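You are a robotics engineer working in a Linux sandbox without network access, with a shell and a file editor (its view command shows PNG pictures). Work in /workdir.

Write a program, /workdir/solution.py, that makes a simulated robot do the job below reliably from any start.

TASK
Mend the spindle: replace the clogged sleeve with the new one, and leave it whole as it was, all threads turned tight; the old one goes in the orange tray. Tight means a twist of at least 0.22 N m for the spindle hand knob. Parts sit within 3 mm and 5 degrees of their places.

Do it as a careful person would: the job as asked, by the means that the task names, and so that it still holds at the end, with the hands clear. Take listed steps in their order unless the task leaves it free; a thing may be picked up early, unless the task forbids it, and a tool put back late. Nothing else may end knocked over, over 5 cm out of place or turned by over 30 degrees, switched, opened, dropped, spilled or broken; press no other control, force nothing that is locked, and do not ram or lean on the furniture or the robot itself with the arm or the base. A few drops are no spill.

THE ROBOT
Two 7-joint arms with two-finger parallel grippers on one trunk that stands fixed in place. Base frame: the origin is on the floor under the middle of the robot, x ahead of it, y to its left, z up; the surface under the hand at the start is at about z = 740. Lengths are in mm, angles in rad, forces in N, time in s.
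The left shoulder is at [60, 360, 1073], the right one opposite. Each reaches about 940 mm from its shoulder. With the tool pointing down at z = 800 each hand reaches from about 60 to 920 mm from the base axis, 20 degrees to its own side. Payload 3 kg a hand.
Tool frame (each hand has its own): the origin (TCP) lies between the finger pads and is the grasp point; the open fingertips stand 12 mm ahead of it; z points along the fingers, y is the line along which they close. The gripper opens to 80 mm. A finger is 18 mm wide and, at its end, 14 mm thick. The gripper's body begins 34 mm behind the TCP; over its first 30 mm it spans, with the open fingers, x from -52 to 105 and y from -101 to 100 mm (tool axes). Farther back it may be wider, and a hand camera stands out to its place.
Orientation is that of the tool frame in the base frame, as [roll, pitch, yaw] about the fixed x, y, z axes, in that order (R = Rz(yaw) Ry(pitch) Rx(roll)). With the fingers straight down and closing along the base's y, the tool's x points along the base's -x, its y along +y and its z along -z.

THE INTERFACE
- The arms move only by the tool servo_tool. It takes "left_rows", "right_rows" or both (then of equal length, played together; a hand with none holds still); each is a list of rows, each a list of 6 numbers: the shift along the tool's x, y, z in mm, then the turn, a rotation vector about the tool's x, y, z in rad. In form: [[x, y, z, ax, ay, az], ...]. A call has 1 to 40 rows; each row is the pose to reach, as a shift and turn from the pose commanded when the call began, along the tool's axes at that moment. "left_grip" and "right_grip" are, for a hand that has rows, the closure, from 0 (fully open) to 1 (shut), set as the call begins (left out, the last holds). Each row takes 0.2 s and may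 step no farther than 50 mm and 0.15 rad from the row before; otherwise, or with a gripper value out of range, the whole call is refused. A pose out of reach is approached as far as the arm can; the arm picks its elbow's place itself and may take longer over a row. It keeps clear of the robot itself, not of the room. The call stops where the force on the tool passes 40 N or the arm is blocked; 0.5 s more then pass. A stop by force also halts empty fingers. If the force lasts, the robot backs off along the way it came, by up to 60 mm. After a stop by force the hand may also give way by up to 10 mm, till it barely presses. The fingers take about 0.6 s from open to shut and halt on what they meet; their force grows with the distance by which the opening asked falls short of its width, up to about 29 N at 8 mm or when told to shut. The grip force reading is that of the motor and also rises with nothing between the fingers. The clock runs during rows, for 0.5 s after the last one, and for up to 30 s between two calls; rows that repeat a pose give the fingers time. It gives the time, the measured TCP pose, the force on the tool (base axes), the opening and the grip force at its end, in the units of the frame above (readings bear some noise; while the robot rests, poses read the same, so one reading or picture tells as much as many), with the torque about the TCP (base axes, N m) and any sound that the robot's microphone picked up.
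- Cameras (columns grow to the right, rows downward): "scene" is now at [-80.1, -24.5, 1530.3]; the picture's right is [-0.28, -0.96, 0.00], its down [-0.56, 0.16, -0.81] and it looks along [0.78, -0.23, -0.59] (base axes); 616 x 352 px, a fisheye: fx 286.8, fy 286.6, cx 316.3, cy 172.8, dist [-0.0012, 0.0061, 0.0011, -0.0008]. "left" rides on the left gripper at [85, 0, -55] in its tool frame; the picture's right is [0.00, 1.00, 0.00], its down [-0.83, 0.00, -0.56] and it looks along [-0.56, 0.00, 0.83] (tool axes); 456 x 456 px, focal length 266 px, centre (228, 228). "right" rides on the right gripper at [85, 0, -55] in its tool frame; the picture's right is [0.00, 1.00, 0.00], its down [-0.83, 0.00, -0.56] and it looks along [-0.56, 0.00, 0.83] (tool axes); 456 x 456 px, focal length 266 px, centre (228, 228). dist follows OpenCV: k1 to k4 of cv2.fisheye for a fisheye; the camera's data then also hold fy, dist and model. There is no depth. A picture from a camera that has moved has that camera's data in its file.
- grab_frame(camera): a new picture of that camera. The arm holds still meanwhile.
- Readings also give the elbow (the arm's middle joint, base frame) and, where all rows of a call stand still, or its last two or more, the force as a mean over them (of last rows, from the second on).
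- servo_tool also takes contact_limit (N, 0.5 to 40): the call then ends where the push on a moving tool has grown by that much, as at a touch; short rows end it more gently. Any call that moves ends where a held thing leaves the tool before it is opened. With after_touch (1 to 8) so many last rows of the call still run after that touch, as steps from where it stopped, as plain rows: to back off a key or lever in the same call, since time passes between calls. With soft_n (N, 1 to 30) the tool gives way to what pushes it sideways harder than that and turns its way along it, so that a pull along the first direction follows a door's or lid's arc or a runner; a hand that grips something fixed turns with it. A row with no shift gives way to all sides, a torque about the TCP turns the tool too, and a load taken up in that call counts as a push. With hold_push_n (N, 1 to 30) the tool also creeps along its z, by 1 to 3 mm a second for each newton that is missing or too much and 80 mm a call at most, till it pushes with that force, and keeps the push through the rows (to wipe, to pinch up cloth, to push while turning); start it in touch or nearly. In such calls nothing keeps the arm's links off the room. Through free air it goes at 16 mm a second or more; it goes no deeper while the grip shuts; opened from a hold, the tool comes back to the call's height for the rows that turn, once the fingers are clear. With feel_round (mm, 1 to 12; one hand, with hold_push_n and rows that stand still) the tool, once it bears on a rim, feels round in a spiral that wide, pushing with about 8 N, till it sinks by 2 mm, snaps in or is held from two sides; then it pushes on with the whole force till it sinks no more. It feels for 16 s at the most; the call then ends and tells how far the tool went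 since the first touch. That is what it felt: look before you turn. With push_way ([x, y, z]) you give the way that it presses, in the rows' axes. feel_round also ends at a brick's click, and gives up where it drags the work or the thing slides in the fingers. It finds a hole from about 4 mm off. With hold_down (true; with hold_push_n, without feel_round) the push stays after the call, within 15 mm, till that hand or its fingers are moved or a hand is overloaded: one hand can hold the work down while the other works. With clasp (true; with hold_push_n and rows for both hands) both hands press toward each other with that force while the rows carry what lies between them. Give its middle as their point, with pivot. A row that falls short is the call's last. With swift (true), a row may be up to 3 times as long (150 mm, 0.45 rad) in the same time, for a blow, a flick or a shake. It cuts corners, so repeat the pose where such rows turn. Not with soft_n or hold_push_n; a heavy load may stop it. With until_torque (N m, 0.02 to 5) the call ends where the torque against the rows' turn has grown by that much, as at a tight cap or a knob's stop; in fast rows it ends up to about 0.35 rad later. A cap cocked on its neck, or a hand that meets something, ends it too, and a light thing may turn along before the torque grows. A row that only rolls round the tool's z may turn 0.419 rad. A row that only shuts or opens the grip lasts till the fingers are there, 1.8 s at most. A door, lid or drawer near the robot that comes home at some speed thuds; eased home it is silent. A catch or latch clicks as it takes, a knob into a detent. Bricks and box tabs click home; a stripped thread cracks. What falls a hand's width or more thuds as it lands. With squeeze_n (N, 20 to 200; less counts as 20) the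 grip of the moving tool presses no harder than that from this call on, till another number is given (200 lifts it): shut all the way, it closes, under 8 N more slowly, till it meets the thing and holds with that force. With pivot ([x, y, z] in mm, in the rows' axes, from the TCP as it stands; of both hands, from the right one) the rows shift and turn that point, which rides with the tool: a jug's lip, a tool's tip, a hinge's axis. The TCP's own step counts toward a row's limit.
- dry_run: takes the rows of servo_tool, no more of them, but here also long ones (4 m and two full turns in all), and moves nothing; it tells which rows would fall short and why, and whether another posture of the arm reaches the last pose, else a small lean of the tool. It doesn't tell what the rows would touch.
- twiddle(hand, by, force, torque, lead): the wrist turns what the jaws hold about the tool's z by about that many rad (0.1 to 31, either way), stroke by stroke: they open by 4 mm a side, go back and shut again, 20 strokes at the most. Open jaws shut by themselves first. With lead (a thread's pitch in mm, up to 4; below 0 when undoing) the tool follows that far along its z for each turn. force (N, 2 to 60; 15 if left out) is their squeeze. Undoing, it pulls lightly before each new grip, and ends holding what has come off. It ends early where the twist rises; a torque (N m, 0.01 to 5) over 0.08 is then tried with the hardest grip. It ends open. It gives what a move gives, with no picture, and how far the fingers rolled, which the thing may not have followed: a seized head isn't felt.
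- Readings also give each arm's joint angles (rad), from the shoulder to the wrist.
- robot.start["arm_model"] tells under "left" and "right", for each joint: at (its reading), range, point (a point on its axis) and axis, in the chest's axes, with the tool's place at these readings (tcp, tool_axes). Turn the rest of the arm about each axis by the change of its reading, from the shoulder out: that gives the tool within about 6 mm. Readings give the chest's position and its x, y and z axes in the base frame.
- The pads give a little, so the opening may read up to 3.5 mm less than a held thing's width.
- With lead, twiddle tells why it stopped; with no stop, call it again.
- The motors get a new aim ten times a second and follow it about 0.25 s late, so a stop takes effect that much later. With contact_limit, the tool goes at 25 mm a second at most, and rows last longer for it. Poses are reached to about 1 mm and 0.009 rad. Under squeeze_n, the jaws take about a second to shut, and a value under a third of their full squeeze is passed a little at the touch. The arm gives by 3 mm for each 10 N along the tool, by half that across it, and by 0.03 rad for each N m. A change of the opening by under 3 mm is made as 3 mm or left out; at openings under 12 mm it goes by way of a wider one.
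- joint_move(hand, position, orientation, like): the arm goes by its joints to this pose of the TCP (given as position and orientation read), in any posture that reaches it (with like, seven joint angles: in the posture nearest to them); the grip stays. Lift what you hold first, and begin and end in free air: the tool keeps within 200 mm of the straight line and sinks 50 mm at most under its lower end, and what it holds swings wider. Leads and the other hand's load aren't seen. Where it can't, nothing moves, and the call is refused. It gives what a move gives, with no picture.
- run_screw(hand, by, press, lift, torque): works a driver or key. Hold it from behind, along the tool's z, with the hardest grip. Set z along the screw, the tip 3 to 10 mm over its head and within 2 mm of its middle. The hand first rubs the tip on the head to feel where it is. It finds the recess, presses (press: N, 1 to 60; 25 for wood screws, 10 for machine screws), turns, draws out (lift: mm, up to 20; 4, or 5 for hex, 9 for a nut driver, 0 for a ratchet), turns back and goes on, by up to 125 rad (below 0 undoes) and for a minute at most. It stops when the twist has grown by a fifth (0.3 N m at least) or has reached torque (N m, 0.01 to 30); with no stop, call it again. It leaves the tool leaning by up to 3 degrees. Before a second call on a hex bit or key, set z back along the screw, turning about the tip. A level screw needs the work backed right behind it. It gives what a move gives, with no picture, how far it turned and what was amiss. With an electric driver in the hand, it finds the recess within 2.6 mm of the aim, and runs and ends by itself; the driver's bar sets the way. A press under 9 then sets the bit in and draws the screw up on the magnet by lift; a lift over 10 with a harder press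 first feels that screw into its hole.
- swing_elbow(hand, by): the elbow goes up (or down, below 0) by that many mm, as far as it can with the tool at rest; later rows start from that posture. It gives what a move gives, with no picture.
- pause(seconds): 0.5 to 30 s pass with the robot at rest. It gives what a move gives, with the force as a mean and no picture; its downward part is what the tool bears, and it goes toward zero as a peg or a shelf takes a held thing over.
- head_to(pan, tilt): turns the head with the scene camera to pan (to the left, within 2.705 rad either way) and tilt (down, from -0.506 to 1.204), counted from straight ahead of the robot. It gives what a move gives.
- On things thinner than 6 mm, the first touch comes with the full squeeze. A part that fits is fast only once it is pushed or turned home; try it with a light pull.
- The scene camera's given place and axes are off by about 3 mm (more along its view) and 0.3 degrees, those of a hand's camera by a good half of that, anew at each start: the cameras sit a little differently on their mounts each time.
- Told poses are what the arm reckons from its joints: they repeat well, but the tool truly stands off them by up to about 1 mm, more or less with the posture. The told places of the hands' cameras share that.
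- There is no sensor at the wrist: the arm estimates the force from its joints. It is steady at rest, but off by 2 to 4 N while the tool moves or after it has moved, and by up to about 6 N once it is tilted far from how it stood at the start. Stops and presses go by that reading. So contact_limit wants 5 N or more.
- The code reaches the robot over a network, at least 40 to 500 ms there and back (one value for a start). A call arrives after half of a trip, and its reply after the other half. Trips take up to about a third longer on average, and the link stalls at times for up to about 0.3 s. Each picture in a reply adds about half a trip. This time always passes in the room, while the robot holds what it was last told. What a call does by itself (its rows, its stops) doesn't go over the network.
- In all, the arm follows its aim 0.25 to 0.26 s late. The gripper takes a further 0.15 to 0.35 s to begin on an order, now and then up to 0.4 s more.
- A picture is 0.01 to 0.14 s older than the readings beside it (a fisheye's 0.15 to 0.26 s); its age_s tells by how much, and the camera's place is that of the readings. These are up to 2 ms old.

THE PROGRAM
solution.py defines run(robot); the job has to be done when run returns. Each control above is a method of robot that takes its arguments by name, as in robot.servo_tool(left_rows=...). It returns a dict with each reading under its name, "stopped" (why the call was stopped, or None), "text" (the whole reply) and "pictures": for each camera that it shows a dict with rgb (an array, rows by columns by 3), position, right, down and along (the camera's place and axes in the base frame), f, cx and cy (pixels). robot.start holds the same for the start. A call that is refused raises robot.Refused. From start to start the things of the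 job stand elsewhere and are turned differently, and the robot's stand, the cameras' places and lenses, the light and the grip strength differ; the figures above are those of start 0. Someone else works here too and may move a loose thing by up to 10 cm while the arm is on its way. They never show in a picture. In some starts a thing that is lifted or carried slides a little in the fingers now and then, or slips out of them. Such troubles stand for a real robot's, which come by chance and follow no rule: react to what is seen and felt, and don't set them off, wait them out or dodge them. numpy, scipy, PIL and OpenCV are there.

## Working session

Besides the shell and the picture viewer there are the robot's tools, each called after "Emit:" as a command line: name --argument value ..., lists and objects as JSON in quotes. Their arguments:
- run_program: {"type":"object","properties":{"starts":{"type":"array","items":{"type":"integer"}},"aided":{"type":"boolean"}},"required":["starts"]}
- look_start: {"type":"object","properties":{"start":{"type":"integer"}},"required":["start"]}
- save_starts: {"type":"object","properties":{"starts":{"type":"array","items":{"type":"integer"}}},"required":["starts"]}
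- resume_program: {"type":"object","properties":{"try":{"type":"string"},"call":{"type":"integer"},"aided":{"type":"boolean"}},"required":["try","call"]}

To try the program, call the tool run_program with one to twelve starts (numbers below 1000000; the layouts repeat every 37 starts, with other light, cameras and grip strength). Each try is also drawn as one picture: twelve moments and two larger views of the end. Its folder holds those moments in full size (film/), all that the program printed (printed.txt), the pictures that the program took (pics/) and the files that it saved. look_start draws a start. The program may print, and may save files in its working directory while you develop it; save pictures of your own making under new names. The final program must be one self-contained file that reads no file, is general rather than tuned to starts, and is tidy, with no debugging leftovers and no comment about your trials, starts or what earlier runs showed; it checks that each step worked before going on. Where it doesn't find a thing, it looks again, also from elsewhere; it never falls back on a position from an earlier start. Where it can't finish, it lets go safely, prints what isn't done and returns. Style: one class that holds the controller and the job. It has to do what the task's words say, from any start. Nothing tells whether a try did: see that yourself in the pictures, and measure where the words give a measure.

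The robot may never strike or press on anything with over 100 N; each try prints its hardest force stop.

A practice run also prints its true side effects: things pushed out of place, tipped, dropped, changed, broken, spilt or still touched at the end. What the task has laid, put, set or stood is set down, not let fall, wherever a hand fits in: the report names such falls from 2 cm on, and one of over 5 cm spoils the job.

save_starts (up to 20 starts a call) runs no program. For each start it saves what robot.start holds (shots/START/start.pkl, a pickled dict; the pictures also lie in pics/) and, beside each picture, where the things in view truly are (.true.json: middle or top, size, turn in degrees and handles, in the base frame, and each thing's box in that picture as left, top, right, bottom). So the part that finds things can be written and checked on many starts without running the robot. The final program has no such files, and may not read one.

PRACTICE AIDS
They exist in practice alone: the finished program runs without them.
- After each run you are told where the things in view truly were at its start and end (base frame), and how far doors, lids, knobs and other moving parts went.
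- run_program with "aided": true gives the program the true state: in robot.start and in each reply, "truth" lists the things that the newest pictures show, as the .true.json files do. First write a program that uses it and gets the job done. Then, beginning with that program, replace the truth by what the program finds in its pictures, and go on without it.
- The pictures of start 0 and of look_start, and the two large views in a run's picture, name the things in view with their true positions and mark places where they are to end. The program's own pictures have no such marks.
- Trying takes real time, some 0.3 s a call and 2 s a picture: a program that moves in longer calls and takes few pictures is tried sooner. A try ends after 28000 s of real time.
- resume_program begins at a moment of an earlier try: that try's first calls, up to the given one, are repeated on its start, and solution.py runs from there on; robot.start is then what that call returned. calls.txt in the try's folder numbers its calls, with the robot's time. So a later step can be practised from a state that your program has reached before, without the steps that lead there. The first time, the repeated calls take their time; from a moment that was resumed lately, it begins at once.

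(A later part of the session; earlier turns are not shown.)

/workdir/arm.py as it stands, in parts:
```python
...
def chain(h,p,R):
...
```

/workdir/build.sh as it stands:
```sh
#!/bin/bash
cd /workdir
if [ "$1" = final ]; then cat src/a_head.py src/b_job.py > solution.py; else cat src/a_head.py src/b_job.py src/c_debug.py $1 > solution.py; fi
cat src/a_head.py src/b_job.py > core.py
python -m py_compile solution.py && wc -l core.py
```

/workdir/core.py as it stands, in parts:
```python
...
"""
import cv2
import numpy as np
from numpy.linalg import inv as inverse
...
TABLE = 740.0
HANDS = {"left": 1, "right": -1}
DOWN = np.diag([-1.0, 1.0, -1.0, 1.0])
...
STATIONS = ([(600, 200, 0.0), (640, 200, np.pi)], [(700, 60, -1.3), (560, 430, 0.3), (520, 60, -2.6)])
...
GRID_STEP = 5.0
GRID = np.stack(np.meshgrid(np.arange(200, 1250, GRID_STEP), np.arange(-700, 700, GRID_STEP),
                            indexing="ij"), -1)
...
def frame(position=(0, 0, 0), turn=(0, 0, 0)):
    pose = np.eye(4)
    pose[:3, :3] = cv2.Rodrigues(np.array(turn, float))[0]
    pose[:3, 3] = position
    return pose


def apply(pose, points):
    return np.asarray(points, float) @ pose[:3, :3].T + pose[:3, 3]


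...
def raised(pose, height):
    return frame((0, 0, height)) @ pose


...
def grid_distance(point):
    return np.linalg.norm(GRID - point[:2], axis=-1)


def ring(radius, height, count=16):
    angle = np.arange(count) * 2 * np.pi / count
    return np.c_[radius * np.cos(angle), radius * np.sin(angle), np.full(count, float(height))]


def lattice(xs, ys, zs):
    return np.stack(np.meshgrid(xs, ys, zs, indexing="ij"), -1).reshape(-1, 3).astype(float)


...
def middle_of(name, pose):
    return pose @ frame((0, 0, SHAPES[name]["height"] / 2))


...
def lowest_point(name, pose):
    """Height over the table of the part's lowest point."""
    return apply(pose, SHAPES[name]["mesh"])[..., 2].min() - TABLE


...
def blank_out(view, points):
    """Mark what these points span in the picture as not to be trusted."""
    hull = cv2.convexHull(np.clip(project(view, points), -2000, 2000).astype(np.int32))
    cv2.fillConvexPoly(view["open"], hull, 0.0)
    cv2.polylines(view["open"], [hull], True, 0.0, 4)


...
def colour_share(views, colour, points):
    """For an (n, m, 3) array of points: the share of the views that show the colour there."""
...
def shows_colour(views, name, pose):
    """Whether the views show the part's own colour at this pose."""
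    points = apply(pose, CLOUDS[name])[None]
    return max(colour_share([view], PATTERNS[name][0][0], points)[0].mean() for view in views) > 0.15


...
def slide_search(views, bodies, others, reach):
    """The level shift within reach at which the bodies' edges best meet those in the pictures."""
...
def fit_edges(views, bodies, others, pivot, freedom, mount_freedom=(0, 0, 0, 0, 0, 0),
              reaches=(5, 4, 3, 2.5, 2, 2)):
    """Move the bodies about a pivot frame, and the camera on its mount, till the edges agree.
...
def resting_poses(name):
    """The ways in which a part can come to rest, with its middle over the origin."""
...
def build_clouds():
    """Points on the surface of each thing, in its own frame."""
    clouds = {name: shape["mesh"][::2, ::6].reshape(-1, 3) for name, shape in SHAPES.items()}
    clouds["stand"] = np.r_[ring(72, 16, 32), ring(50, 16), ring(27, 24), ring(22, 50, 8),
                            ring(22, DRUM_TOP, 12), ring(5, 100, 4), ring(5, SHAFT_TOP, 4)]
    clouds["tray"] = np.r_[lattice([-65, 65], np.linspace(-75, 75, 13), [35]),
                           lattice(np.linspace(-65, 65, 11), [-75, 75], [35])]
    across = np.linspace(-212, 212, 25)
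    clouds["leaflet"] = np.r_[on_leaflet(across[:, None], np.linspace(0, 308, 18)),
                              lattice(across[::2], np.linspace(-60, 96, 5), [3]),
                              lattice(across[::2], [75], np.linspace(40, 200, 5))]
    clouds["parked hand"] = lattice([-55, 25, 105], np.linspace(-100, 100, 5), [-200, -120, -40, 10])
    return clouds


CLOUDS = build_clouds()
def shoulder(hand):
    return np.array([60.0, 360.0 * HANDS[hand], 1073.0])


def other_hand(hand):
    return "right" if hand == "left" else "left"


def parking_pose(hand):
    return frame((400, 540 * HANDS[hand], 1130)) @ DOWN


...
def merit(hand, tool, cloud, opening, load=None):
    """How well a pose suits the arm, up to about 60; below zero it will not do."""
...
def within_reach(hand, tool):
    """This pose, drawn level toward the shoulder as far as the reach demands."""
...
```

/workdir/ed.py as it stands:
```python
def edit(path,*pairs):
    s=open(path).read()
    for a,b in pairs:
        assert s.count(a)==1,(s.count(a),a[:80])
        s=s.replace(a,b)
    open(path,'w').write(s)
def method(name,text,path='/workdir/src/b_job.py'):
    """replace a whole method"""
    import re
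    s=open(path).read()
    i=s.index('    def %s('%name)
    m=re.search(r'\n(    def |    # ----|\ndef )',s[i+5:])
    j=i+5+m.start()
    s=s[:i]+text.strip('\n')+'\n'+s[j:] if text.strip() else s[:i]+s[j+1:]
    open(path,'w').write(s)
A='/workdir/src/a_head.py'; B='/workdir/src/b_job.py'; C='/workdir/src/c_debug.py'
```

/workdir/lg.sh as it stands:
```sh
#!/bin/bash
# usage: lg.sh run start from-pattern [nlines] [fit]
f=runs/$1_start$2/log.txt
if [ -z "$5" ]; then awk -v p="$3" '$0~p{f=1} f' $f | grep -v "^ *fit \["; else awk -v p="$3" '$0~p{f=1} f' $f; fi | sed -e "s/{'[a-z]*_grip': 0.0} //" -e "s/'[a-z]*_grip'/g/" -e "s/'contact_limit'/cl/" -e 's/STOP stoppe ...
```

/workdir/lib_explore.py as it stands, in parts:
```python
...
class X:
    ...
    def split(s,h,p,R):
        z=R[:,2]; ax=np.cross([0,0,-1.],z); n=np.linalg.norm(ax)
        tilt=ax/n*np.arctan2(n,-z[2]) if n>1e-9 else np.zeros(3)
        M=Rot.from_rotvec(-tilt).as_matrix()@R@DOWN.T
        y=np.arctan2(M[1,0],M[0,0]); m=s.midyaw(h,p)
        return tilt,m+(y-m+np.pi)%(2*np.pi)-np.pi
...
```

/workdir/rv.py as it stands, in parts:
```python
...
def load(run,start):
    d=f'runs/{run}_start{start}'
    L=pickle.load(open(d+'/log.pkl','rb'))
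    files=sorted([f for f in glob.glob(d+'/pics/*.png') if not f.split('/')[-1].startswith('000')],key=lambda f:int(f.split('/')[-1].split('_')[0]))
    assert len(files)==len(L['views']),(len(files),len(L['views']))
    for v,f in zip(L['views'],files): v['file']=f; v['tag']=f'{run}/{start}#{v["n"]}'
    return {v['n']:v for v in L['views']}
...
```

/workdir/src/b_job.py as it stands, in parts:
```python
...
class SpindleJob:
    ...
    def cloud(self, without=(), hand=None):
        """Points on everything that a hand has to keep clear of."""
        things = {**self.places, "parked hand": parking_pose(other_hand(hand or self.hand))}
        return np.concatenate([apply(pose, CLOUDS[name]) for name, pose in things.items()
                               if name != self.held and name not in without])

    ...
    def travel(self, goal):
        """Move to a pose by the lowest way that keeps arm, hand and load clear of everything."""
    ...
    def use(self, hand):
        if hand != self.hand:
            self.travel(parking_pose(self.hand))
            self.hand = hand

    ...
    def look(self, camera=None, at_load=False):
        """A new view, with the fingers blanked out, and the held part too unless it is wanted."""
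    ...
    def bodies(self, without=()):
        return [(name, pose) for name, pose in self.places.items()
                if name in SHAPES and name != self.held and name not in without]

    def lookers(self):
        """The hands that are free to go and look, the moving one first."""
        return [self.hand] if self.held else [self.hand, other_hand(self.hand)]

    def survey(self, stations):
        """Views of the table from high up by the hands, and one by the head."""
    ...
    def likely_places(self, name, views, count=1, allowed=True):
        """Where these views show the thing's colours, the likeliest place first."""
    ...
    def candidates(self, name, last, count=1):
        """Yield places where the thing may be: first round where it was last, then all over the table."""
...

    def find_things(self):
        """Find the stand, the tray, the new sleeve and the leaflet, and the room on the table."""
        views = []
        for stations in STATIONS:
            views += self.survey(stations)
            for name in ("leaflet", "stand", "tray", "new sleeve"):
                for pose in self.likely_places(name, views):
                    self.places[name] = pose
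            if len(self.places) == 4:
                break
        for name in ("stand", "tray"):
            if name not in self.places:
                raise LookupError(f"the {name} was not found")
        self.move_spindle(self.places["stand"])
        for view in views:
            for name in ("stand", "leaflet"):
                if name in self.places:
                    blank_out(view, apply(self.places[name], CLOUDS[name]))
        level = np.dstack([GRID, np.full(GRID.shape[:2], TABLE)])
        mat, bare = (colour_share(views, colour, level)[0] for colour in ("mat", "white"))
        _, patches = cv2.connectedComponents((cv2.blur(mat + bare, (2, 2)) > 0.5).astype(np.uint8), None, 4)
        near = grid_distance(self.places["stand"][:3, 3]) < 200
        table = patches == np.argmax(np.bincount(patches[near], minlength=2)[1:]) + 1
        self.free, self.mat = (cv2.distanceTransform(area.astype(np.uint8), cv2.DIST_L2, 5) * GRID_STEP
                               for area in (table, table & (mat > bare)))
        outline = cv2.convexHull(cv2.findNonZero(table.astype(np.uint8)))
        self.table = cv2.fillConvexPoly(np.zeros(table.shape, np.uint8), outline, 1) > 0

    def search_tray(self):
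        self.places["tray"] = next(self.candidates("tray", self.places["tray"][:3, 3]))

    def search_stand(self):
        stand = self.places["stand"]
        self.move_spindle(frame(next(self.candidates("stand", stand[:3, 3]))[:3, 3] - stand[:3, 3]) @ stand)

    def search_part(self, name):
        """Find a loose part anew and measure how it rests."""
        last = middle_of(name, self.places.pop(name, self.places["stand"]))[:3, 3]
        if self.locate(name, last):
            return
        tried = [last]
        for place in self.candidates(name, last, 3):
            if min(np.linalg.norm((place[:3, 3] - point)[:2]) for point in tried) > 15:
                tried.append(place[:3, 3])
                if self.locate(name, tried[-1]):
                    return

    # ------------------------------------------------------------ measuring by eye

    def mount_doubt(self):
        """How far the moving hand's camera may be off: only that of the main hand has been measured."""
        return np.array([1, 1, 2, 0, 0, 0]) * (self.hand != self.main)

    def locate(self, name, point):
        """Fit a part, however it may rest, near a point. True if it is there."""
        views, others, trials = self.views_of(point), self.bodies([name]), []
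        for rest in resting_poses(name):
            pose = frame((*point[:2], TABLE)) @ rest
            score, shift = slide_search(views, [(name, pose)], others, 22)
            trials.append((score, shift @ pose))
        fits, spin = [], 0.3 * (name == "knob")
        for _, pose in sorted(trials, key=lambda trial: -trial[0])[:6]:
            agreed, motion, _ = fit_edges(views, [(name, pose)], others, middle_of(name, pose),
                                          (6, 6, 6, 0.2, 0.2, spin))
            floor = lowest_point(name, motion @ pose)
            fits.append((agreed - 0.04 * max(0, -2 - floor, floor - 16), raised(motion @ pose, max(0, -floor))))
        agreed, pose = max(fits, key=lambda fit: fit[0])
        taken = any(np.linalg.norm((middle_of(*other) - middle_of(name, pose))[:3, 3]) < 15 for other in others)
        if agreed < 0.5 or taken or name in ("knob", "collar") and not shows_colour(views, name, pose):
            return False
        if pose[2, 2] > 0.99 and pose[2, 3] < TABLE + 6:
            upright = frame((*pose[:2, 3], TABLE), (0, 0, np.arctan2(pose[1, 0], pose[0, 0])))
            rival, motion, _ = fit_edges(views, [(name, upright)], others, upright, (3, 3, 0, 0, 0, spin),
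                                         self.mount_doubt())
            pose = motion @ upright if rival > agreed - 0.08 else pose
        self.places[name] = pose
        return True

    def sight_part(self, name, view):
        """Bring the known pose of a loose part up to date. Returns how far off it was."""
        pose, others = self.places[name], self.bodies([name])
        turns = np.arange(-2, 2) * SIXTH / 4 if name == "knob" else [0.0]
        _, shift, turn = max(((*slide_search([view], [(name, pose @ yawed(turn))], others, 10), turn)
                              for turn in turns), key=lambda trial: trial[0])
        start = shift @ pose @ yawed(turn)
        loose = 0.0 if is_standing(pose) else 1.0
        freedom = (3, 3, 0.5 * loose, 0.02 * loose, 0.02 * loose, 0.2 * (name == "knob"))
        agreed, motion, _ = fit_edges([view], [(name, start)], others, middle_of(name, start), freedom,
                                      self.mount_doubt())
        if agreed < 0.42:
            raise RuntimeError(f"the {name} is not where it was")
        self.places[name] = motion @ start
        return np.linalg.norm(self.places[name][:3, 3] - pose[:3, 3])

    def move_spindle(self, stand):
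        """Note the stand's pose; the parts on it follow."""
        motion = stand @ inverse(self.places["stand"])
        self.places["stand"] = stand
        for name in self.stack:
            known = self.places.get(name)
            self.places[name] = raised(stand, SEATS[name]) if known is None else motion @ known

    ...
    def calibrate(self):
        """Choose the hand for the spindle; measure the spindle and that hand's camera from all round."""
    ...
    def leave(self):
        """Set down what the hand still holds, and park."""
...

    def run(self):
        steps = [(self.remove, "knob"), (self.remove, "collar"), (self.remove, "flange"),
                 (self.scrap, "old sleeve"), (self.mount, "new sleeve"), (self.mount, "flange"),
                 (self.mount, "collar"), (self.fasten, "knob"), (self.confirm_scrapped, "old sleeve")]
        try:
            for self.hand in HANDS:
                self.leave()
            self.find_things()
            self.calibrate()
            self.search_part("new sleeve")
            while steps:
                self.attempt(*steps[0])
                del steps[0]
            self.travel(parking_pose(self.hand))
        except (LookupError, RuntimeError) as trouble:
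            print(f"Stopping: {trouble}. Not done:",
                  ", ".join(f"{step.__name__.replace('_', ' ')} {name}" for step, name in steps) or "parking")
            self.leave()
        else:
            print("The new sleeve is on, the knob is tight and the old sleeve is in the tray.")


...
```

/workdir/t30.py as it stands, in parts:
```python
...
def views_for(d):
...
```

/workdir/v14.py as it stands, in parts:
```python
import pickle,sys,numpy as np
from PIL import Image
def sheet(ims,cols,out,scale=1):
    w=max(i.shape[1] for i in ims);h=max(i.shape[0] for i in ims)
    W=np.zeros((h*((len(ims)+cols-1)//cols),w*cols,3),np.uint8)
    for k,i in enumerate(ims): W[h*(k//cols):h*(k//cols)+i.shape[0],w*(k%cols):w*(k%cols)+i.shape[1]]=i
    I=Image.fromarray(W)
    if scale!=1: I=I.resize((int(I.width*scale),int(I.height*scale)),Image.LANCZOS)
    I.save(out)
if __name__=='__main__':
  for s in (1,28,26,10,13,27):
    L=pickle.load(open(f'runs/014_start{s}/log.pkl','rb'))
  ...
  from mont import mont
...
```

```bash
cd /workdir && ls runs | tail -14 && W=220 ./lg.sh 035 148 "search_part" 40; cat t30.py t38.py rv.py
```

```text
033_start146
034_start146
035_start146
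035_start148
035_start150
035_start151
035_start152
035_start153
035_start154
035_start155
035_start156
035_start157
035_start158
035_start159
> search_part new sleeve 
> locate new sleeve [ 230.  -185.   767.5] 
> views_of [ 230.  -185.   767.5] 
> travel T[ 230. -230.  910.][ 0.  0. -1.] 
#42 t74 l 4r [764.3, 162.8, 1051.6] tw 0.80 F [0.7, 0.9, -0.6] Tz -0.07 w 80.1 0.1  
#43 t79 l 17r [229.7, -229.3, 1051.3] tw 2.07 F [0.4, 1.6, -1.1] Tz -0.02 w 80.1 0.1  
#44 t80 l 4r [229.7, -230.5, 1047.4] tw 2.07 F [0.1, 0.8, 0.0] Tz -0.02 w 80.1 0.0  left hand out of reach, approached as far as the arm can: row 1 (row 1: the arm would meet the other arm; short by 31.0 mm and 0.0 rad)
! travel RuntimeError('the arm fell short')
! views_of RuntimeError('the arm fell short')
! locate RuntimeError('the arm fell short')
! search_part RuntimeError('the arm fell short')
> leave 
#45 t80 l 1r [229.7, -230.4, 1047.4] tw 2.07 F [0.1, 1.2, -0.3] Tz 0.0 w 80.1 0.0  
#46 t82 l 4r  [229.9, -229.9, 1130.3] tw 2.07 F [0.3, -0.2, -0.9] Tz 0.01 w 80.1 0.0  
#47 t87 l 23r  [396.8, 541.5, 1131.4] tw 0.29 F [-0.2, 0.3, 0.4] Tz 0.0 w 80.1 0.1  
from rv import *
def views_for(d):
    fs=sorted([f for f in glob.glob(d+'/pics/*.png') if not f.split('/')[-1].startswith('000')],key=lambda f:int(f.split('/')[-1].split('_')[0]))[:5]
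    vs=[]; whites={}
    for f in fs:
        j=json.load(open(f[:-3]+'json')); pic=dict(j); pic['rgb']=np.array(Image.open(f).convert('RGB'))
        cam=f.split('_')[-1][:-4]
        whites.setdefault(cam,white_of(pic['rgb']))
        v=make_view(pic,whites[cam]); tool=v['pose']@inverse(CAM)
        st={}
        for h in HANDS:
            st[h+'_position']=tool[:3,3]; st[h+'_orientation']=Rotation.from_matrix(tool[:3,:3]).as_euler('xyz'); st[h+'_grip_width']=80
        J=SpindleJob(Fake(st,pic)); J.hand=cam if cam in HANDS else 'left'; J.whites=whites
        vs.append(J.look(cam))
    J.survey=lambda st:vs
    J.find_things()
    return J
CAM=np.eye(4); CAM[:3,3]=[85,0,-55]; CAM[:3,:3]=Rotation.from_matrix(np.array([[0,1,0],[-.83,0,-.56],[-.56,0,.83]]).T).as_matrix()
if __name__=='__main__':
    J=views_for('runs/029_start139')
    for n,p in J.places.items(): print(n,p[:3,3],np.degrees(np.arctan2(p[1,0],p[0,0])).round())
    n='old sleeve'; pose=J.places[n]
    for hand in HANDS:
        cloud=J.cloud([n,'stand',*J.stack],hand)
        print(hand)
        for a in np.arange(36)*np.pi/18:
            t=pose@yawed(a)@EXACT[n][0]; g,s=clearance(hand,t,cloud,74); sp=split_pose(hand,t)
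            print(' %3.0f gap %5.1f slack %5.1f tw %5.2f m %5.1f'%(np.degrees(a),g,s,sp[5]-middle_yaw(hand,sp[:3]),merit(hand,t,cloud,74)),t[:3,2])
from rv import *
V=load('035',153); ims=[]
J,a=job_of(V[164]); b=job_of(V[166])[1]; views=[a,b]
print(V[164]['truth'].get(TN['collar']), J.mounts['right'][:3,3], a['pose'][:3,3], V[164]['white'])
J.views_of=lambda p:views; J.main='right'
name='collar'; others=J.bodies([name]); point=np.array([665,-165,740.]); trials=[]
for rest in resting_poses(name):
    pose=frame((*point[:2],TABLE))@rest
    score,shift=slide_search(views,[(name,pose)],others,22); trials.append((score,shift@pose))
for sc,pose in sorted(trials,key=lambda t:-t[0])[:6]:
    q,m,_=fit_edges(views,[(name,pose)],others,middle_of(name,pose),(6,6,6,.2,.2,0)); P=m@pose
    print('%.2f %.2f'%(sc,q),middle_of(name,P)[:3,3],P[:3,2],'floor %.1f'%lowest_point(name,P),[round(float(colour_share([v],'brass',apply(P,CLOUDS[name])[None])[0].mean()),2) for v in views])
    if not ims: ims=[overlay(v,[(name,P)],others,k=4,size=100) for v in views]
ims+=[cv2.resize(v['image'].clip(0,255).astype(np.uint8),(400,400)) for v in views]
sheet(ims,4,'pics/o.png',1)
import sys,glob,json,pickle,numpy as np,cv2
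from PIL import Image
import core
from core import *
from v14 import sheet
np.set_printoptions(precision=2,suppress=True,linewidth=200)
TN={'stand':'sanding spindle stand','old sleeve':'clogged sleeve','new sleeve':'new sleeve','flange':'top flange','collar':'brass spacing collar','knob':'spindle hand knob','tray':'orange tray','leaflet':'spindle leaflet'}
class Fake:
    Refused=KeyError
    def __init__(s,st,pic): s.start=st; s.pic=pic
    def grab_frame(s,camera): return {'pictures':{camera:s.pic}}
def load(run,start):
    d=f'runs/{run}_start{start}'
    L=pickle.load(open(d+'/log.pkl','rb'))
    files=sorted([f for f in glob.glob(d+'/pics/*.png') if not f.split('/')[-1].startswith('000')],key=lambda f:int(f.split('/')[-1].split('_')[0]))
    assert len(files)==len(L['views']),(len(files),len(L['views']))
    for v,f in zip(L['views'],files): v['file']=f; v['tag']=f'{run}/{start}#{v["n"]}'
    return {v['n']:v for v in L['views']}
def job_of(v):
    j=json.load(open(v['file'][:-3]+'json')); pic=dict(j); pic['rgb']=np.array(Image.open(v['file']).convert('RGB'))
    st={}
    for h in HANDS:
        st[h+'_position']=v['tool'][:3,3]; st[h+'_orientation']=Rotation.from_matrix(v['tool'][:3,:3]).as_euler('xyz'); st[h+'_grip_width']=v['w']
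    J=SpindleJob(Fake(st,pic)); J.hand=v['cam'] if v['cam'] in HANDS else 'left'
    J.mounts[v['cam']]=v['mount']; J.whites[v['cam']]=v['white']; J.places=dict(v['places']); J.stack=list(v['stack']); J.held=v['held']; J.grip=v['grip']
    return J,J.look(v['cam'],v['at_load'])
def overlay(view,bodies,others=(),k=2,size=220,centre=None):
    P,N=visible_edges(view,bodies,others); uv=project(view,P)
    im=(255*(np.clip(view['image'],0,255)/255)**0.7*(0.6+0.4*view['open'][...,None])).astype(np.uint8)
    im=cv2.resize(im,None,fx=k,fy=k,interpolation=cv2.INTER_CUBIC)
    for u in uv: cv2.circle(im,tuple(np.round((u+0.5)*k-0.5).astype(int)),1,(255,0,255),-1)
    c=(uv.min(0)+uv.max(0))/2 if len(uv) else np.array([228,228])
    c=np.clip(c.astype(int),size//2,np.array(view['open'].shape[::-1])-size//2)
    return im[(c[1]-size//2)*k:(c[1]+size//2)*k,(c[0]-size//2)*k:(c[0]+size//2)*k]
```

```bash
cd /workdir && cat > /tmp/e.py <<'EOF'
from ed import *
edit(A,('''    clouds["parked hand"] = lattice([-55, 25, 105], np.linspace(-100, 100, 5), [-200, -120, -40, 10])
''','''    clouds["parked hand"] = lattice([-55, 25, 105], np.linspace(-100, 100, 5), [-200, -120, -40, 10])
    clouds["parked arm"] = np.concatenate([ring(110, height, 10) for height in range(-240, 321, 80)])
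'''))
edit(B,('''        things = {**self.places, "parked hand": parking_pose(other_hand(hand or self.hand))}
''','''        other = other_hand(hand or self.hand)
        things = {**self.places, "parked hand": parking_pose(other), "parked arm": frame(shoulder(other))}
'''))
method('find_things','''
    def find_things(self):
        """Find the stand, the tray, the leaflet, the room on the table and the new sleeve."""
        views, self.places = [], {}
        for stations in STATIONS:
            views += self.survey(stations)
            self.table = True
            for name in ("leaflet", "stand", "tray"):
                self.places.update({name: pose for pose in self.likely_places(name, views)})
            if "stand" in self.places:
                self.map_table([{**view, "open": view["open"].copy()} for view in views])
                self.places.update({"new sleeve": pose for pose in self.likely_places("new sleeve", views)})
            if len(self.places) == 4:
                break
        for name in ("stand", "tray"):
            if name not in self.places:
                raise LookupError(f"the {name} was not found")
        self.move_spindle(self.places["stand"])

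    def map_table(self, views):
        """Note where the table is, and how much room there is on it and on the mat."""
        for view in views:
            for name in ("stand", "leaflet"):
                if name in self.places:
                    blank_out(view, apply(self.places[name], CLOUDS[name]))
        level = np.dstack([GRID, np.full(GRID.shape[:2], TABLE)])
        mat, bare = (colour_share(views, colour, level)[0] for colour in ("mat", "white"))
        _, patches = cv2.connectedComponents((cv2.blur(mat + bare, (2, 2)) > 0.5).astype(np.uint8), None, 4)
        near = grid_distance(self.places["stand"][:3, 3]) < 200
        table = patches == np.argmax(np.bincount(patches[near], minlength=2)[1:]) + 1
        self.free, self.mat = (cv2.distanceTransform(area.astype(np.uint8), cv2.DIST_L2, 5) * GRID_STEP
                               for area in (table, table & (mat > bare)))
        outline = cv2.convexHull(cv2.findNonZero(table.astype(np.uint8)))
        self.table = cv2.fillConvexPoly(np.zeros(table.shape, np.uint8), outline, 1) > 0
''')
EOF
PYTHONPATH=. python /tmp/e.py && ./build.sh && cat > t40.py <<'EOF'
from t30 import *
import re
ims=[]
for d in sorted(glob.glob('runs/0[23][0-9]_start*'))[-75:]:
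    try:
        L=pickle.load(open(d+'/log.pkl','rb'))
    except Exception: L=None
    fs=sorted([f for f in glob.glob(d+'/pics/*.png') if not f.split('/')[-1].startswith('000')],key=lambda f:int(f.split('/')[-1].split('_')[0]))[:5]
    if len(fs)<5 or 'scene' not in fs[4]: continue
    J=views_for(d)
    T={}
    if L:
        for v in L['views'][:5]: T.update(v['truth'])
    s=J.places.get('new sleeve')
    e=None if s is None or 'new sleeve' not in T else np.round(np.linalg.norm(s[:2,3]-T['new sleeve']['centre'][:2]))
    cells=np.argwhere(J.table); lo,hi=GRID[tuple(cells.min(0))],GRID[tuple(cells.max(0))]
    print(d[5:],None if s is None else s[:2,3],e,lo,hi,'leaf' if 'leaflet' in J.places else 'NOLEAF',flush=True)
EOF
time python t40.py
```

```text
1735 core.py
020_start2 [665. 280.] 11.0 [ 240. -620.] [1020.  560.] leaf
020_start45 [ 670. -160.] 12.0 [ 285. -505.] [1060.  665.] leaf
020_start73 [695. 235.] 7.0 [ 340. -615.] [1130.  560.] leaf
021_start100 [815. 120.] 3.0 [ 385. -565.] [1170.  615.] leaf
023_start100 [ 720. -180.] 11.0 [ 390. -560.] [1165.  615.] leaf
023_start106 [ 635. -255.] 13.0 [ 280. -560.] [1080.  620.] leaf
023_start108 [ 635. -310.] 3.0 [ 200. -700.] [1090.  515.] leaf
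023_start109 [ 645. -190.] 3.0 [ 280. -510.] [1075.  670.] leaf
023_start111 [ 630. -190.] 7.0 [ 285. -460.] [1080.  695.] leaf
023_start112 [ 680. -280.] 13.0 [ 330. -600.] [1115.  575.] leaf
023_start113 [670. 280.] 8.0 [ 235. -620.] [1025.  560.] leaf
023_start114 [805. 295.] 9.0 [ 395. -560.] [1180.  605.] leaf
023_start115 [665. 215.] 7.0 [ 240. -620.] [1020.  560.] leaf
023_start116 [ 655. -340.] 13.0 [ 285. -605.] [1060.  565.] leaf
023_start117 [ 650. -310.] 10.0 [ 200. -660.] [1070.  520.] leaf
023_start118 [ 625. -115.] 9.0 [ 200. -455.] [1065.  695.] leaf
024_start103 [715. 315.] 13.0 [ 290. -560.] [1065.  605.] leaf
024_start2 [665. 280.] 11.0 [ 240. -620.] [1020.  560.] leaf
024_start73 [695. 235.] 7.0 [ 340. -615.] [1135.  560.] leaf
025_start103 [715. 315.] 13.0 [ 285. -560.] [1070.  615.] leaf
025_start113 [670. 285.] 4.0 [ 235. -620.] [1025.  560.] leaf
025_start2 [665. 280.] 11.0 [ 240. -620.] [1020.  560.] leaf
025_start73 [695. 240.] 5.0 [ 340. -615.] [1130.  560.] leaf
026_start120 [ 635. -305.] 7.0 [ 280. -575.] [1160.  620.] leaf
026_start122 [ 640. -305.] 20.0 [ 280. -605.] [1075.  570.] leaf
026_start123 [ 645. -300.] 6.0 [ 280. -665.] [1085.  520.] leaf
026_start124 [ 645. -255.] 4.0 [ 285. -575.] [1130.  615.] leaf
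026_start125 [ 640. -130.] 2.0 [ 280. -510.] [1065.  665.] leaf
026_start126 [810. 275.] 10.0 [ 400. -560.] [1170.  605.] leaf
026_start127 [670. 245.] 3.0 [ 245. -615.] [1020.  560.] leaf
026_start128 [ 635. -235.] 9.0 [ 280. -510.] [1075.  670.] leaf
026_start129 [715. 260.] 3.0 [ 290. -570.] [1090.  610.] leaf
026_start130 [ 640. -150.] 4.0 [ 280. -515.] [1075.  670.] leaf
026_start131 [665. 260.] 2.0 [ 245. -615.] [1025.  560.] leaf
026_start132 [ 625. -210.] 8.0 [ 280. -570.] [1090.  620.] leaf
027_start120 [700. -60.] 1.0 [ 280. -570.] [1075.  695.] leaf
028_start133 [720. 325.] 6.0 [ 295. -570.] [1105.  610.] leaf
028_start134 [ 665. -200.] 14.0 [ 280. -560.] [1060.  620.] leaf
028_start135 [750. 270.] 9.0 [ 345. -515.] [1130.  660.] leaf
028_start73 [695. 235.] 7.0 [ 340. -615.] [1135.  560.] leaf
029_start136 [ 635. -175.] None [ 200. -460.] [1080.  695.] leaf
029_start137 [ 720. -175.] None [ 385. -560.] [1175.  615.] leaf
029_start138 [715. 315.] None [ 290. -565.] [1075.  615.] leaf
029_start139 [ 685. -140.] None [ 340. -450.] [1115.  695.] leaf
029_start140 [720. 320.] None [ 255. -565.] [1245.  695.] leaf
029_start141 [695. 220.] None [ 340. -620.] [1125.  560.] leaf
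029_start142 [ 715. -265.] None [ 335. -610.] [1130.  570.] leaf
029_start143 [ 625. -255.] None [ 285. -555.] [1065.  615.] leaf
029_start144 [ 625. -335.] None [ 270. -655.] [1080.  525.] leaf
029_start145 [ 630. -305.] None [ 200. -655.] [1075.  520.] leaf
029_start146 [ 630. -185.] None [ 280. -500.] [1060.  670.] leaf
029_start147 [685. 240.] None [ 345. -610.] [1120.  555.] leaf
030_start137 [ 720. -175.] 9.0 [ 390. -560.] [1165.  615.] leaf
030_start139 [ 685. -140.] 9.0 [ 340. -450.] [1115.  695.] leaf
030_start142 [ 720. -260.] 4.0 [ 335. -615.] [1130.  570.] leaf
030_start146 [ 630. -185.] 16.0 [ 285. -500.] [1060.  670.] leaf
030_start149 [ 680. -280.] 13.0 [ 335. -600.] [1125.  570.] leaf
031_start138 [715. 315.] 8.0 [ 290. -570.] [1090.  615.] leaf
031_start143 [ 625. -255.] 13.0 [ 275. -555.] [1065.  615.] leaf
034_start146 [ 630. -185.] 16.0 [ 285. -500.] [1060.  670.] leaf
035_start146 [ 630. -190.] 16.0 [ 280. -500.] [1060.  670.] leaf
035_start148 [ 630. -185.] 12.0 [ 285. -455.] [1060.  695.] leaf
035_start150 [665. 280.] 11.0 [ 235. -620.] [1020.  560.] leaf
035_start151 [800. 300.] 14.0 [ 395. -555.] [1170.  610.] leaf
035_start152 [665. 220.] 8.0 [ 245. -620.] [1015.  560.] leaf
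035_start153 [ 655. -345.] 8.0 [ 280. -610.] [1105.  570.] leaf
035_start154 [ 650. -305.] 14.0 [ 200. -700.] [1070.  520.] leaf
035_start155 [ 625. -115.] 9.0 [ 200. -480.] [1075.  695.] leaf
035_start156 [ 670. -160.] 12.0 [ 270. -525.] [1090.  670.] leaf
035_start157 [ 625. -300.] 17.0 [ 285. -560.] [1055.  620.] leaf
035_start158 [660. 260.] 15.0 [ 240. -615.] [1020.  555.] leaf
035_start159 [ 645. -310.] 13.0 [ 285. -605.] [1075.  565.] leaf
real	0m57.209s
user	0m56.999s
sys	0m0.216s
```

```bash
cd /workdir && cat > t41.py <<'EOF'
from t30 import *
ims=[]
for d in ['023_start108','023_start117','023_start118','029_start140','035_start154','035_start155','029_start136','035_start148']:
    J=views_for('runs/'+d)
    im=np.zeros(J.free.shape+(3,),np.uint8); im[J.table]=(60,60,60); im[J.free>0]=(130,130,130); im[J.free>40]=(220,220,220); im[J.mat>0]=(0,170,0)
    for n,p in J.places.items():
        c=((p[:2,3]-GRID[0,0])/5).astype(int); cv2.circle(im,(int(c[1]),int(c[0])),4,(255,0,0),-1)
    ims.append(cv2.resize(im[::-1,::-1],None,fx=1.4,fy=1.4,interpolation=cv2.INTER_NEAREST))
sheet(ims,4,'pics/o.png',1)
EOF
python t41.py
```

```text
(no output)
```

View /workdir/pics/o.png

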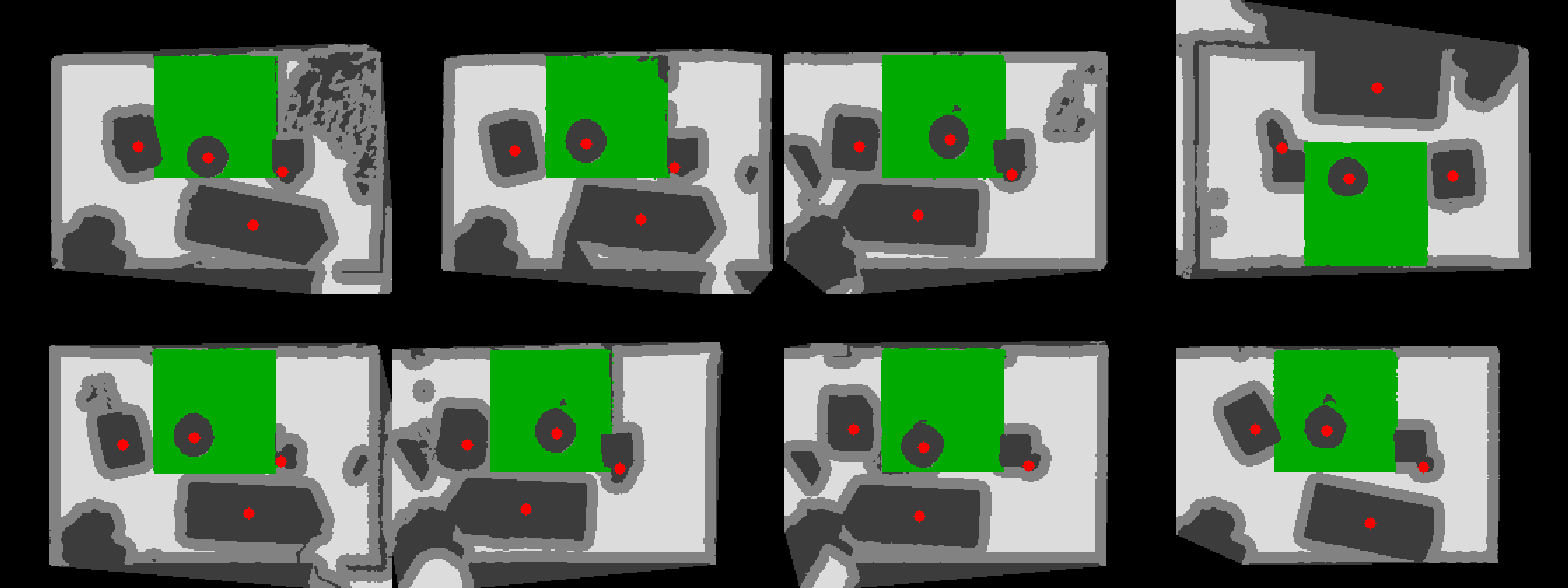

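```bash
cd /workdir && cat > /tmp/e.py <<'EOF'
from ed import *
edit(A,('''import cv2
import numpy as np''','''from itertools import chain

import cv2
import numpy as np'''))
method('views_of','''
    def views_of(self, point, height=170.0, turned=False):
        """Two close views of a point on the table, some way apart, if wanted from another side than now."""
        options = []
        for hand in self.lookers():
            cloud = self.cloud(hand=hand)
            for level in (height, height + 80, min(height + 200, 400)):
                for yaw in np.arange(8) * np.pi / 4:
                    above = frame((*point[:2], TABLE + level), (0, 0, yaw)) @ DOWN
                    wanted = [above @ frame((0, side, 0)) for side in (-45, 45)]
                    pair = [within_reach(hand, pose) for pose in wanted]
                    rating = min(merit(hand, pose, cloud, 80) - 0.3 * np.linalg.norm(pose - ideal)
                                 for pose, ideal in zip(pair, wanted))
                    rating -= 25 * turned * max(0, above[:3, 0] @ self.pose()[:3, 0])
                    options.append((rating - 0.1 * level + 8 * (hand == self.hand), hand, pair))
        _, hand, pair = max(options, key=lambda option: option[0])
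        self.use(hand)
        views = []
        for pose in pair:
            self.travel(pose)
            views.append(self.look())
        return views
''')
method('search_part','''
    def search_part(self, name):
        """Find a loose part anew and measure how it rests."""
        last, tried = middle_of(name, self.places.pop(name, self.places["stand"]))[:3, 3], []
        for point in chain([last], (place[:3, 3] for place in self.candidates(name, last, 3))):
            if all(np.linalg.norm((point - other)[:2]) > 15 for other in tried):
                tried.append(point)
                try:
                    if self.locate(name, point):
                        return
                except RuntimeError as trouble:
                    print(f"Trouble: {trouble}.")
''')
method('locate','''
    def locate(self, name, point):
        """Look for a part near a point, in doubt from a second side too. True if it is there."""
        agreed, pose = self.fit_part(name, point, self.views_of(point))
        needed = 0.55
        if 0.34 < agreed < needed:
            middle = middle_of(name, pose)[:3, 3]
            second = self.fit_part(name, middle, self.views_of(middle, 150, turned=True))
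            if second[0] > 0.34 and np.linalg.norm(middle_of(name, second[1])[:3, 3] - middle) < 6:
                needed = 0.43
            agreed, pose = max((agreed, pose), second, key=lambda fit: fit[0])
        if agreed >= needed:
            self.places[name] = pose
        return agreed >= needed

    def fit_part(self, name, point, views):
        """Fit a part, however it may rest, near a point. Returns the fit and the pose."""
        others, trials = self.bodies([name]), []
        for rest in resting_poses(name):
            pose = frame((*point[:2], TABLE)) @ rest
            score, shift = slide_search(views, [(name, pose)], others, 22)
            trials.append((score, shift @ pose))
        fits, spin = [], 0.3 * (name == "knob")
        for _, pose in sorted(trials, key=lambda trial: -trial[0])[:6]:
            agreed, motion, _ = fit_edges(views, [(name, pose)], others, middle_of(name, pose),
                                          (6, 6, 6, 0.2, 0.2, spin))
            floor = lowest_point(name, motion @ pose)
            fits.append((agreed - 0.04 * max(0, -2 - floor, floor - 16), raised(motion @ pose, max(0, -floor))))
        agreed, pose = max(fits, key=lambda fit: fit[0])
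        taken = any(np.linalg.norm((middle_of(*other) - middle_of(name, pose))[:3, 3]) < 15 for other in others)
        if taken or name in ("knob", "collar") and not shows_colour(views, name, pose):
            return 0.0, pose
        if pose[2, 2] > 0.99 and pose[2, 3] < TABLE + 6:
            upright = frame((*pose[:2, 3], TABLE), (0, 0, np.arctan2(pose[1, 0], pose[0, 0])))
            rival, motion, _ = fit_edges(views, [(name, upright)], others, upright, (3, 3, 0, 0, 0, spin),
                                         self.mount_doubt())
            if rival > agreed - 0.08:
                return max(agreed, rival), motion @ upright
        return agreed, pose
''')
edit(B,('''    def run(self):
        steps''','''    def prepare(self):
        """Park both hands, look over the table and measure what the job starts from."""
        for _ in range(3):
            try:
                for hand in HANDS:
                    self.hand = hand
                    self.leave()
                self.find_things()
                self.calibrate()
                return self.search_part("new sleeve")
            except RuntimeError as trouble:
                print(f"Trouble: {trouble}.")
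        raise LookupError("the table could not be looked over")

    def run(self):
        steps'''),('''            for self.hand in HANDS:
                self.leave()
            self.find_things()
            self.calibrate()
            self.search_part("new sleeve")
            while steps''','''            self.prepare()
            while steps'''))
EOF
PYTHONPATH=. python /tmp/e.py && ./build.sh && cat t39.py && python - <<'EOF'
import pickle
L=pickle.load(open('/workdir/loc.pkl','rb')); print(len(L)); print(L[0])
EOF
```

```text
1762 core.py
from rv import *
import re,os
from multiprocessing import Pool
def cases():
    out=[]
    for f in sorted(glob.glob('runs/02[1-8]_start*/log.txt')+glob.glob('runs/03[0-9]_start*/log.txt')):
        run,start=re.search(r'runs/(\d+)_start(\d+)',f).groups(); cur=None
        for l in open(f):
            s=l.strip()
            m=re.match(r'> locate (\D+?) \[([^]]*)\]',s)
            if m: cur=[run,start,m.group(1),[float(x) for x in m.group(2).split()],[]]
            elif cur and re.match(r'#\d+ look',s): cur[4].append(int(s.split()[0][1:]))
            elif cur and s.startswith('< locate'): out.append(cur+[s.endswith('True')]); cur=None
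    return out
def work(c):
    run,start,name,point,ns,ok=c
    try: V=load(run,start)
    except Exception: return None
    ns=ns[:2]; J,a=job_of(V[ns[0]]); views=[a,job_of(V[ns[1]])[1]]; others=J.bodies([name]); trials=[]; T=None
    for n in sorted(V,key=lambda n:abs(n-ns[1]-0.4))[:6]:
        if T is None and n>=ns[0]: T=V[n]['truth'].get(TN[name])
    for rest in resting_poses(name):
        pose=frame((*point[:2],TABLE))@rest
        score,shift=slide_search(views,[(name,pose)],others,22); trials.append((score,shift@pose))
    fits=[]
    for sc,pose in sorted(trials,key=lambda t:-t[0])[:6]:
        q,m,_=fit_edges(views,[(name,pose)],others,middle_of(name,pose),(6,6,6,.2,.2,.3*(name=='knob'))); P=m@pose; fl=lowest_point(name,P)
        fits.append((q-0.04*max(0,-2-fl,fl-16),q,fl,P))
    s,q,fl,P=max(fits,key=lambda f:f[0]); col=[float(colour_share([v],PATTERNS[name][0][0],apply(P,CLOUDS[name])[None])[0].mean()) for v in views]
    err=np.linalg.norm(middle_of(name,P)[:3,3]-T['centre']) if T else 999; tl=np.degrees(np.arccos(P[2,2]))
    dt=abs(tl-T.get('tilt',0)) if T else 999
    if T and name in('collar','old sleeve','new sleeve'): dt=min(dt,abs(180-tl-T.get('tilt',0)))
    return (name,run,start,ns[0],ok,s,q,fl,max(col),min(col),err,dt)
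if __name__=='__main__':
    C=cases(); print(len(C))
    with Pool(2) as p: R=[r for r in p.map(work,C,4) if r]
    pickle.dump(R,open('loc.pkl','wb'))
239
('knob', '021', '100', 42, False, np.float64(0.11407961610808771), np.float64(0.11407961610808771), np.float64(2.4186676962797264), 0.25890153646469116, 0.06680182367563248, np.float64(152.7046135474018), np.float64(124.16008100843447))
```

```bash
cd /workdir && python - <<'EOF'
import pickle,numpy as np
L=pickle.load(open('/workdir/loc.pkl','rb'))
good=[r for r in L if r[10]<6]; bad=[r for r in L if 6<=r[10]<900]
print(len(good),len(bad))
print('good low:',[(r[0],r[1],r[2],round(r[5],2),round(r[6],2),round(r[7],1),round(r[11])) for r in sorted(good,key=lambda r:r[5])[:14]])
print('bad high:',[(r[0],r[1],r[2],round(r[5],2),round(r[8],2),round(r[10])) for r in sorted(bad,key=lambda r:-r[5])[:10]])
EOF
```

```text
191 27
good low: [('old sleeve', '023', '116', np.float64(0.4), np.float64(0.46), np.float64(-3.4), 8), ('collar', '035', '153', np.float64(0.41), np.float64(0.41), np.float64(-1.8), 73), ('collar', '035', '153', np.float64(0.5), np.float64(0.57), np.float64(-3.7), 2), ('old sleeve', '023', '116', np.float64(0.5), np.float64(0.5), np.float64(0.1), 3), ('knob', '028', '73', np.float64(0.56), np.float64(0.59), np.float64(-2.7), 1), ('knob', '023', '117', np.float64(0.59), np.float64(0.59), np.float64(1.2), 2), ('flange', '025', '73', np.float64(0.61), np.float64(0.61), np.float64(-0.5), 3), ('new sleeve', '028', '133', np.float64(0.63), np.float64(0.63), np.float64(-0.9), 1), ('knob', '023', '117', np.float64(0.63), np.float64(0.63), np.float64(0.8), 1), ('knob', '023', '117', np.float64(0.63), np.float64(0.63), np.float64(0.7), 1), ('knob', '023', '117', np.float64(0.64), np.float64(0.64), np.float64(1.5),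 1), ('knob', '023', '117', np.float64(0.64), np.float64(0.64), np.float64(1.2), 2), ('knob', '021', '100', np.float64(0.64), np.float64(0.64), np.float64(1.6), 1), ('knob', '028', '134', np.float64(0.64), np.float64(0.64), np.float64(1.1), 2)]
bad high: [('knob', '023', '117', np.float64(0.61), 0.02, 264), ('new sleeve', '035', '154', np.float64(0.37), 0.22, 12), ('new sleeve', '026', '127', np.float64(0.31), 0.0, 70), ('collar', '035', '153', np.float64(0.3), 0.0, 572), ('new sleeve', '023', '112', np.float64(0.28), 0.0, 121), ('knob', '023', '112', np.float64(0.28), 0.08, 37), ('collar', '025', '73', np.float64(0.26), 0.15, 21), ('collar', '025', '103', np.float64(0.26), 0.1, 20), ('new sleeve', '030', '139', np.float64(0.23), 0.09, 51), ('knob', '028', '134', np.float64(0.22), 0.0, 62)]
```

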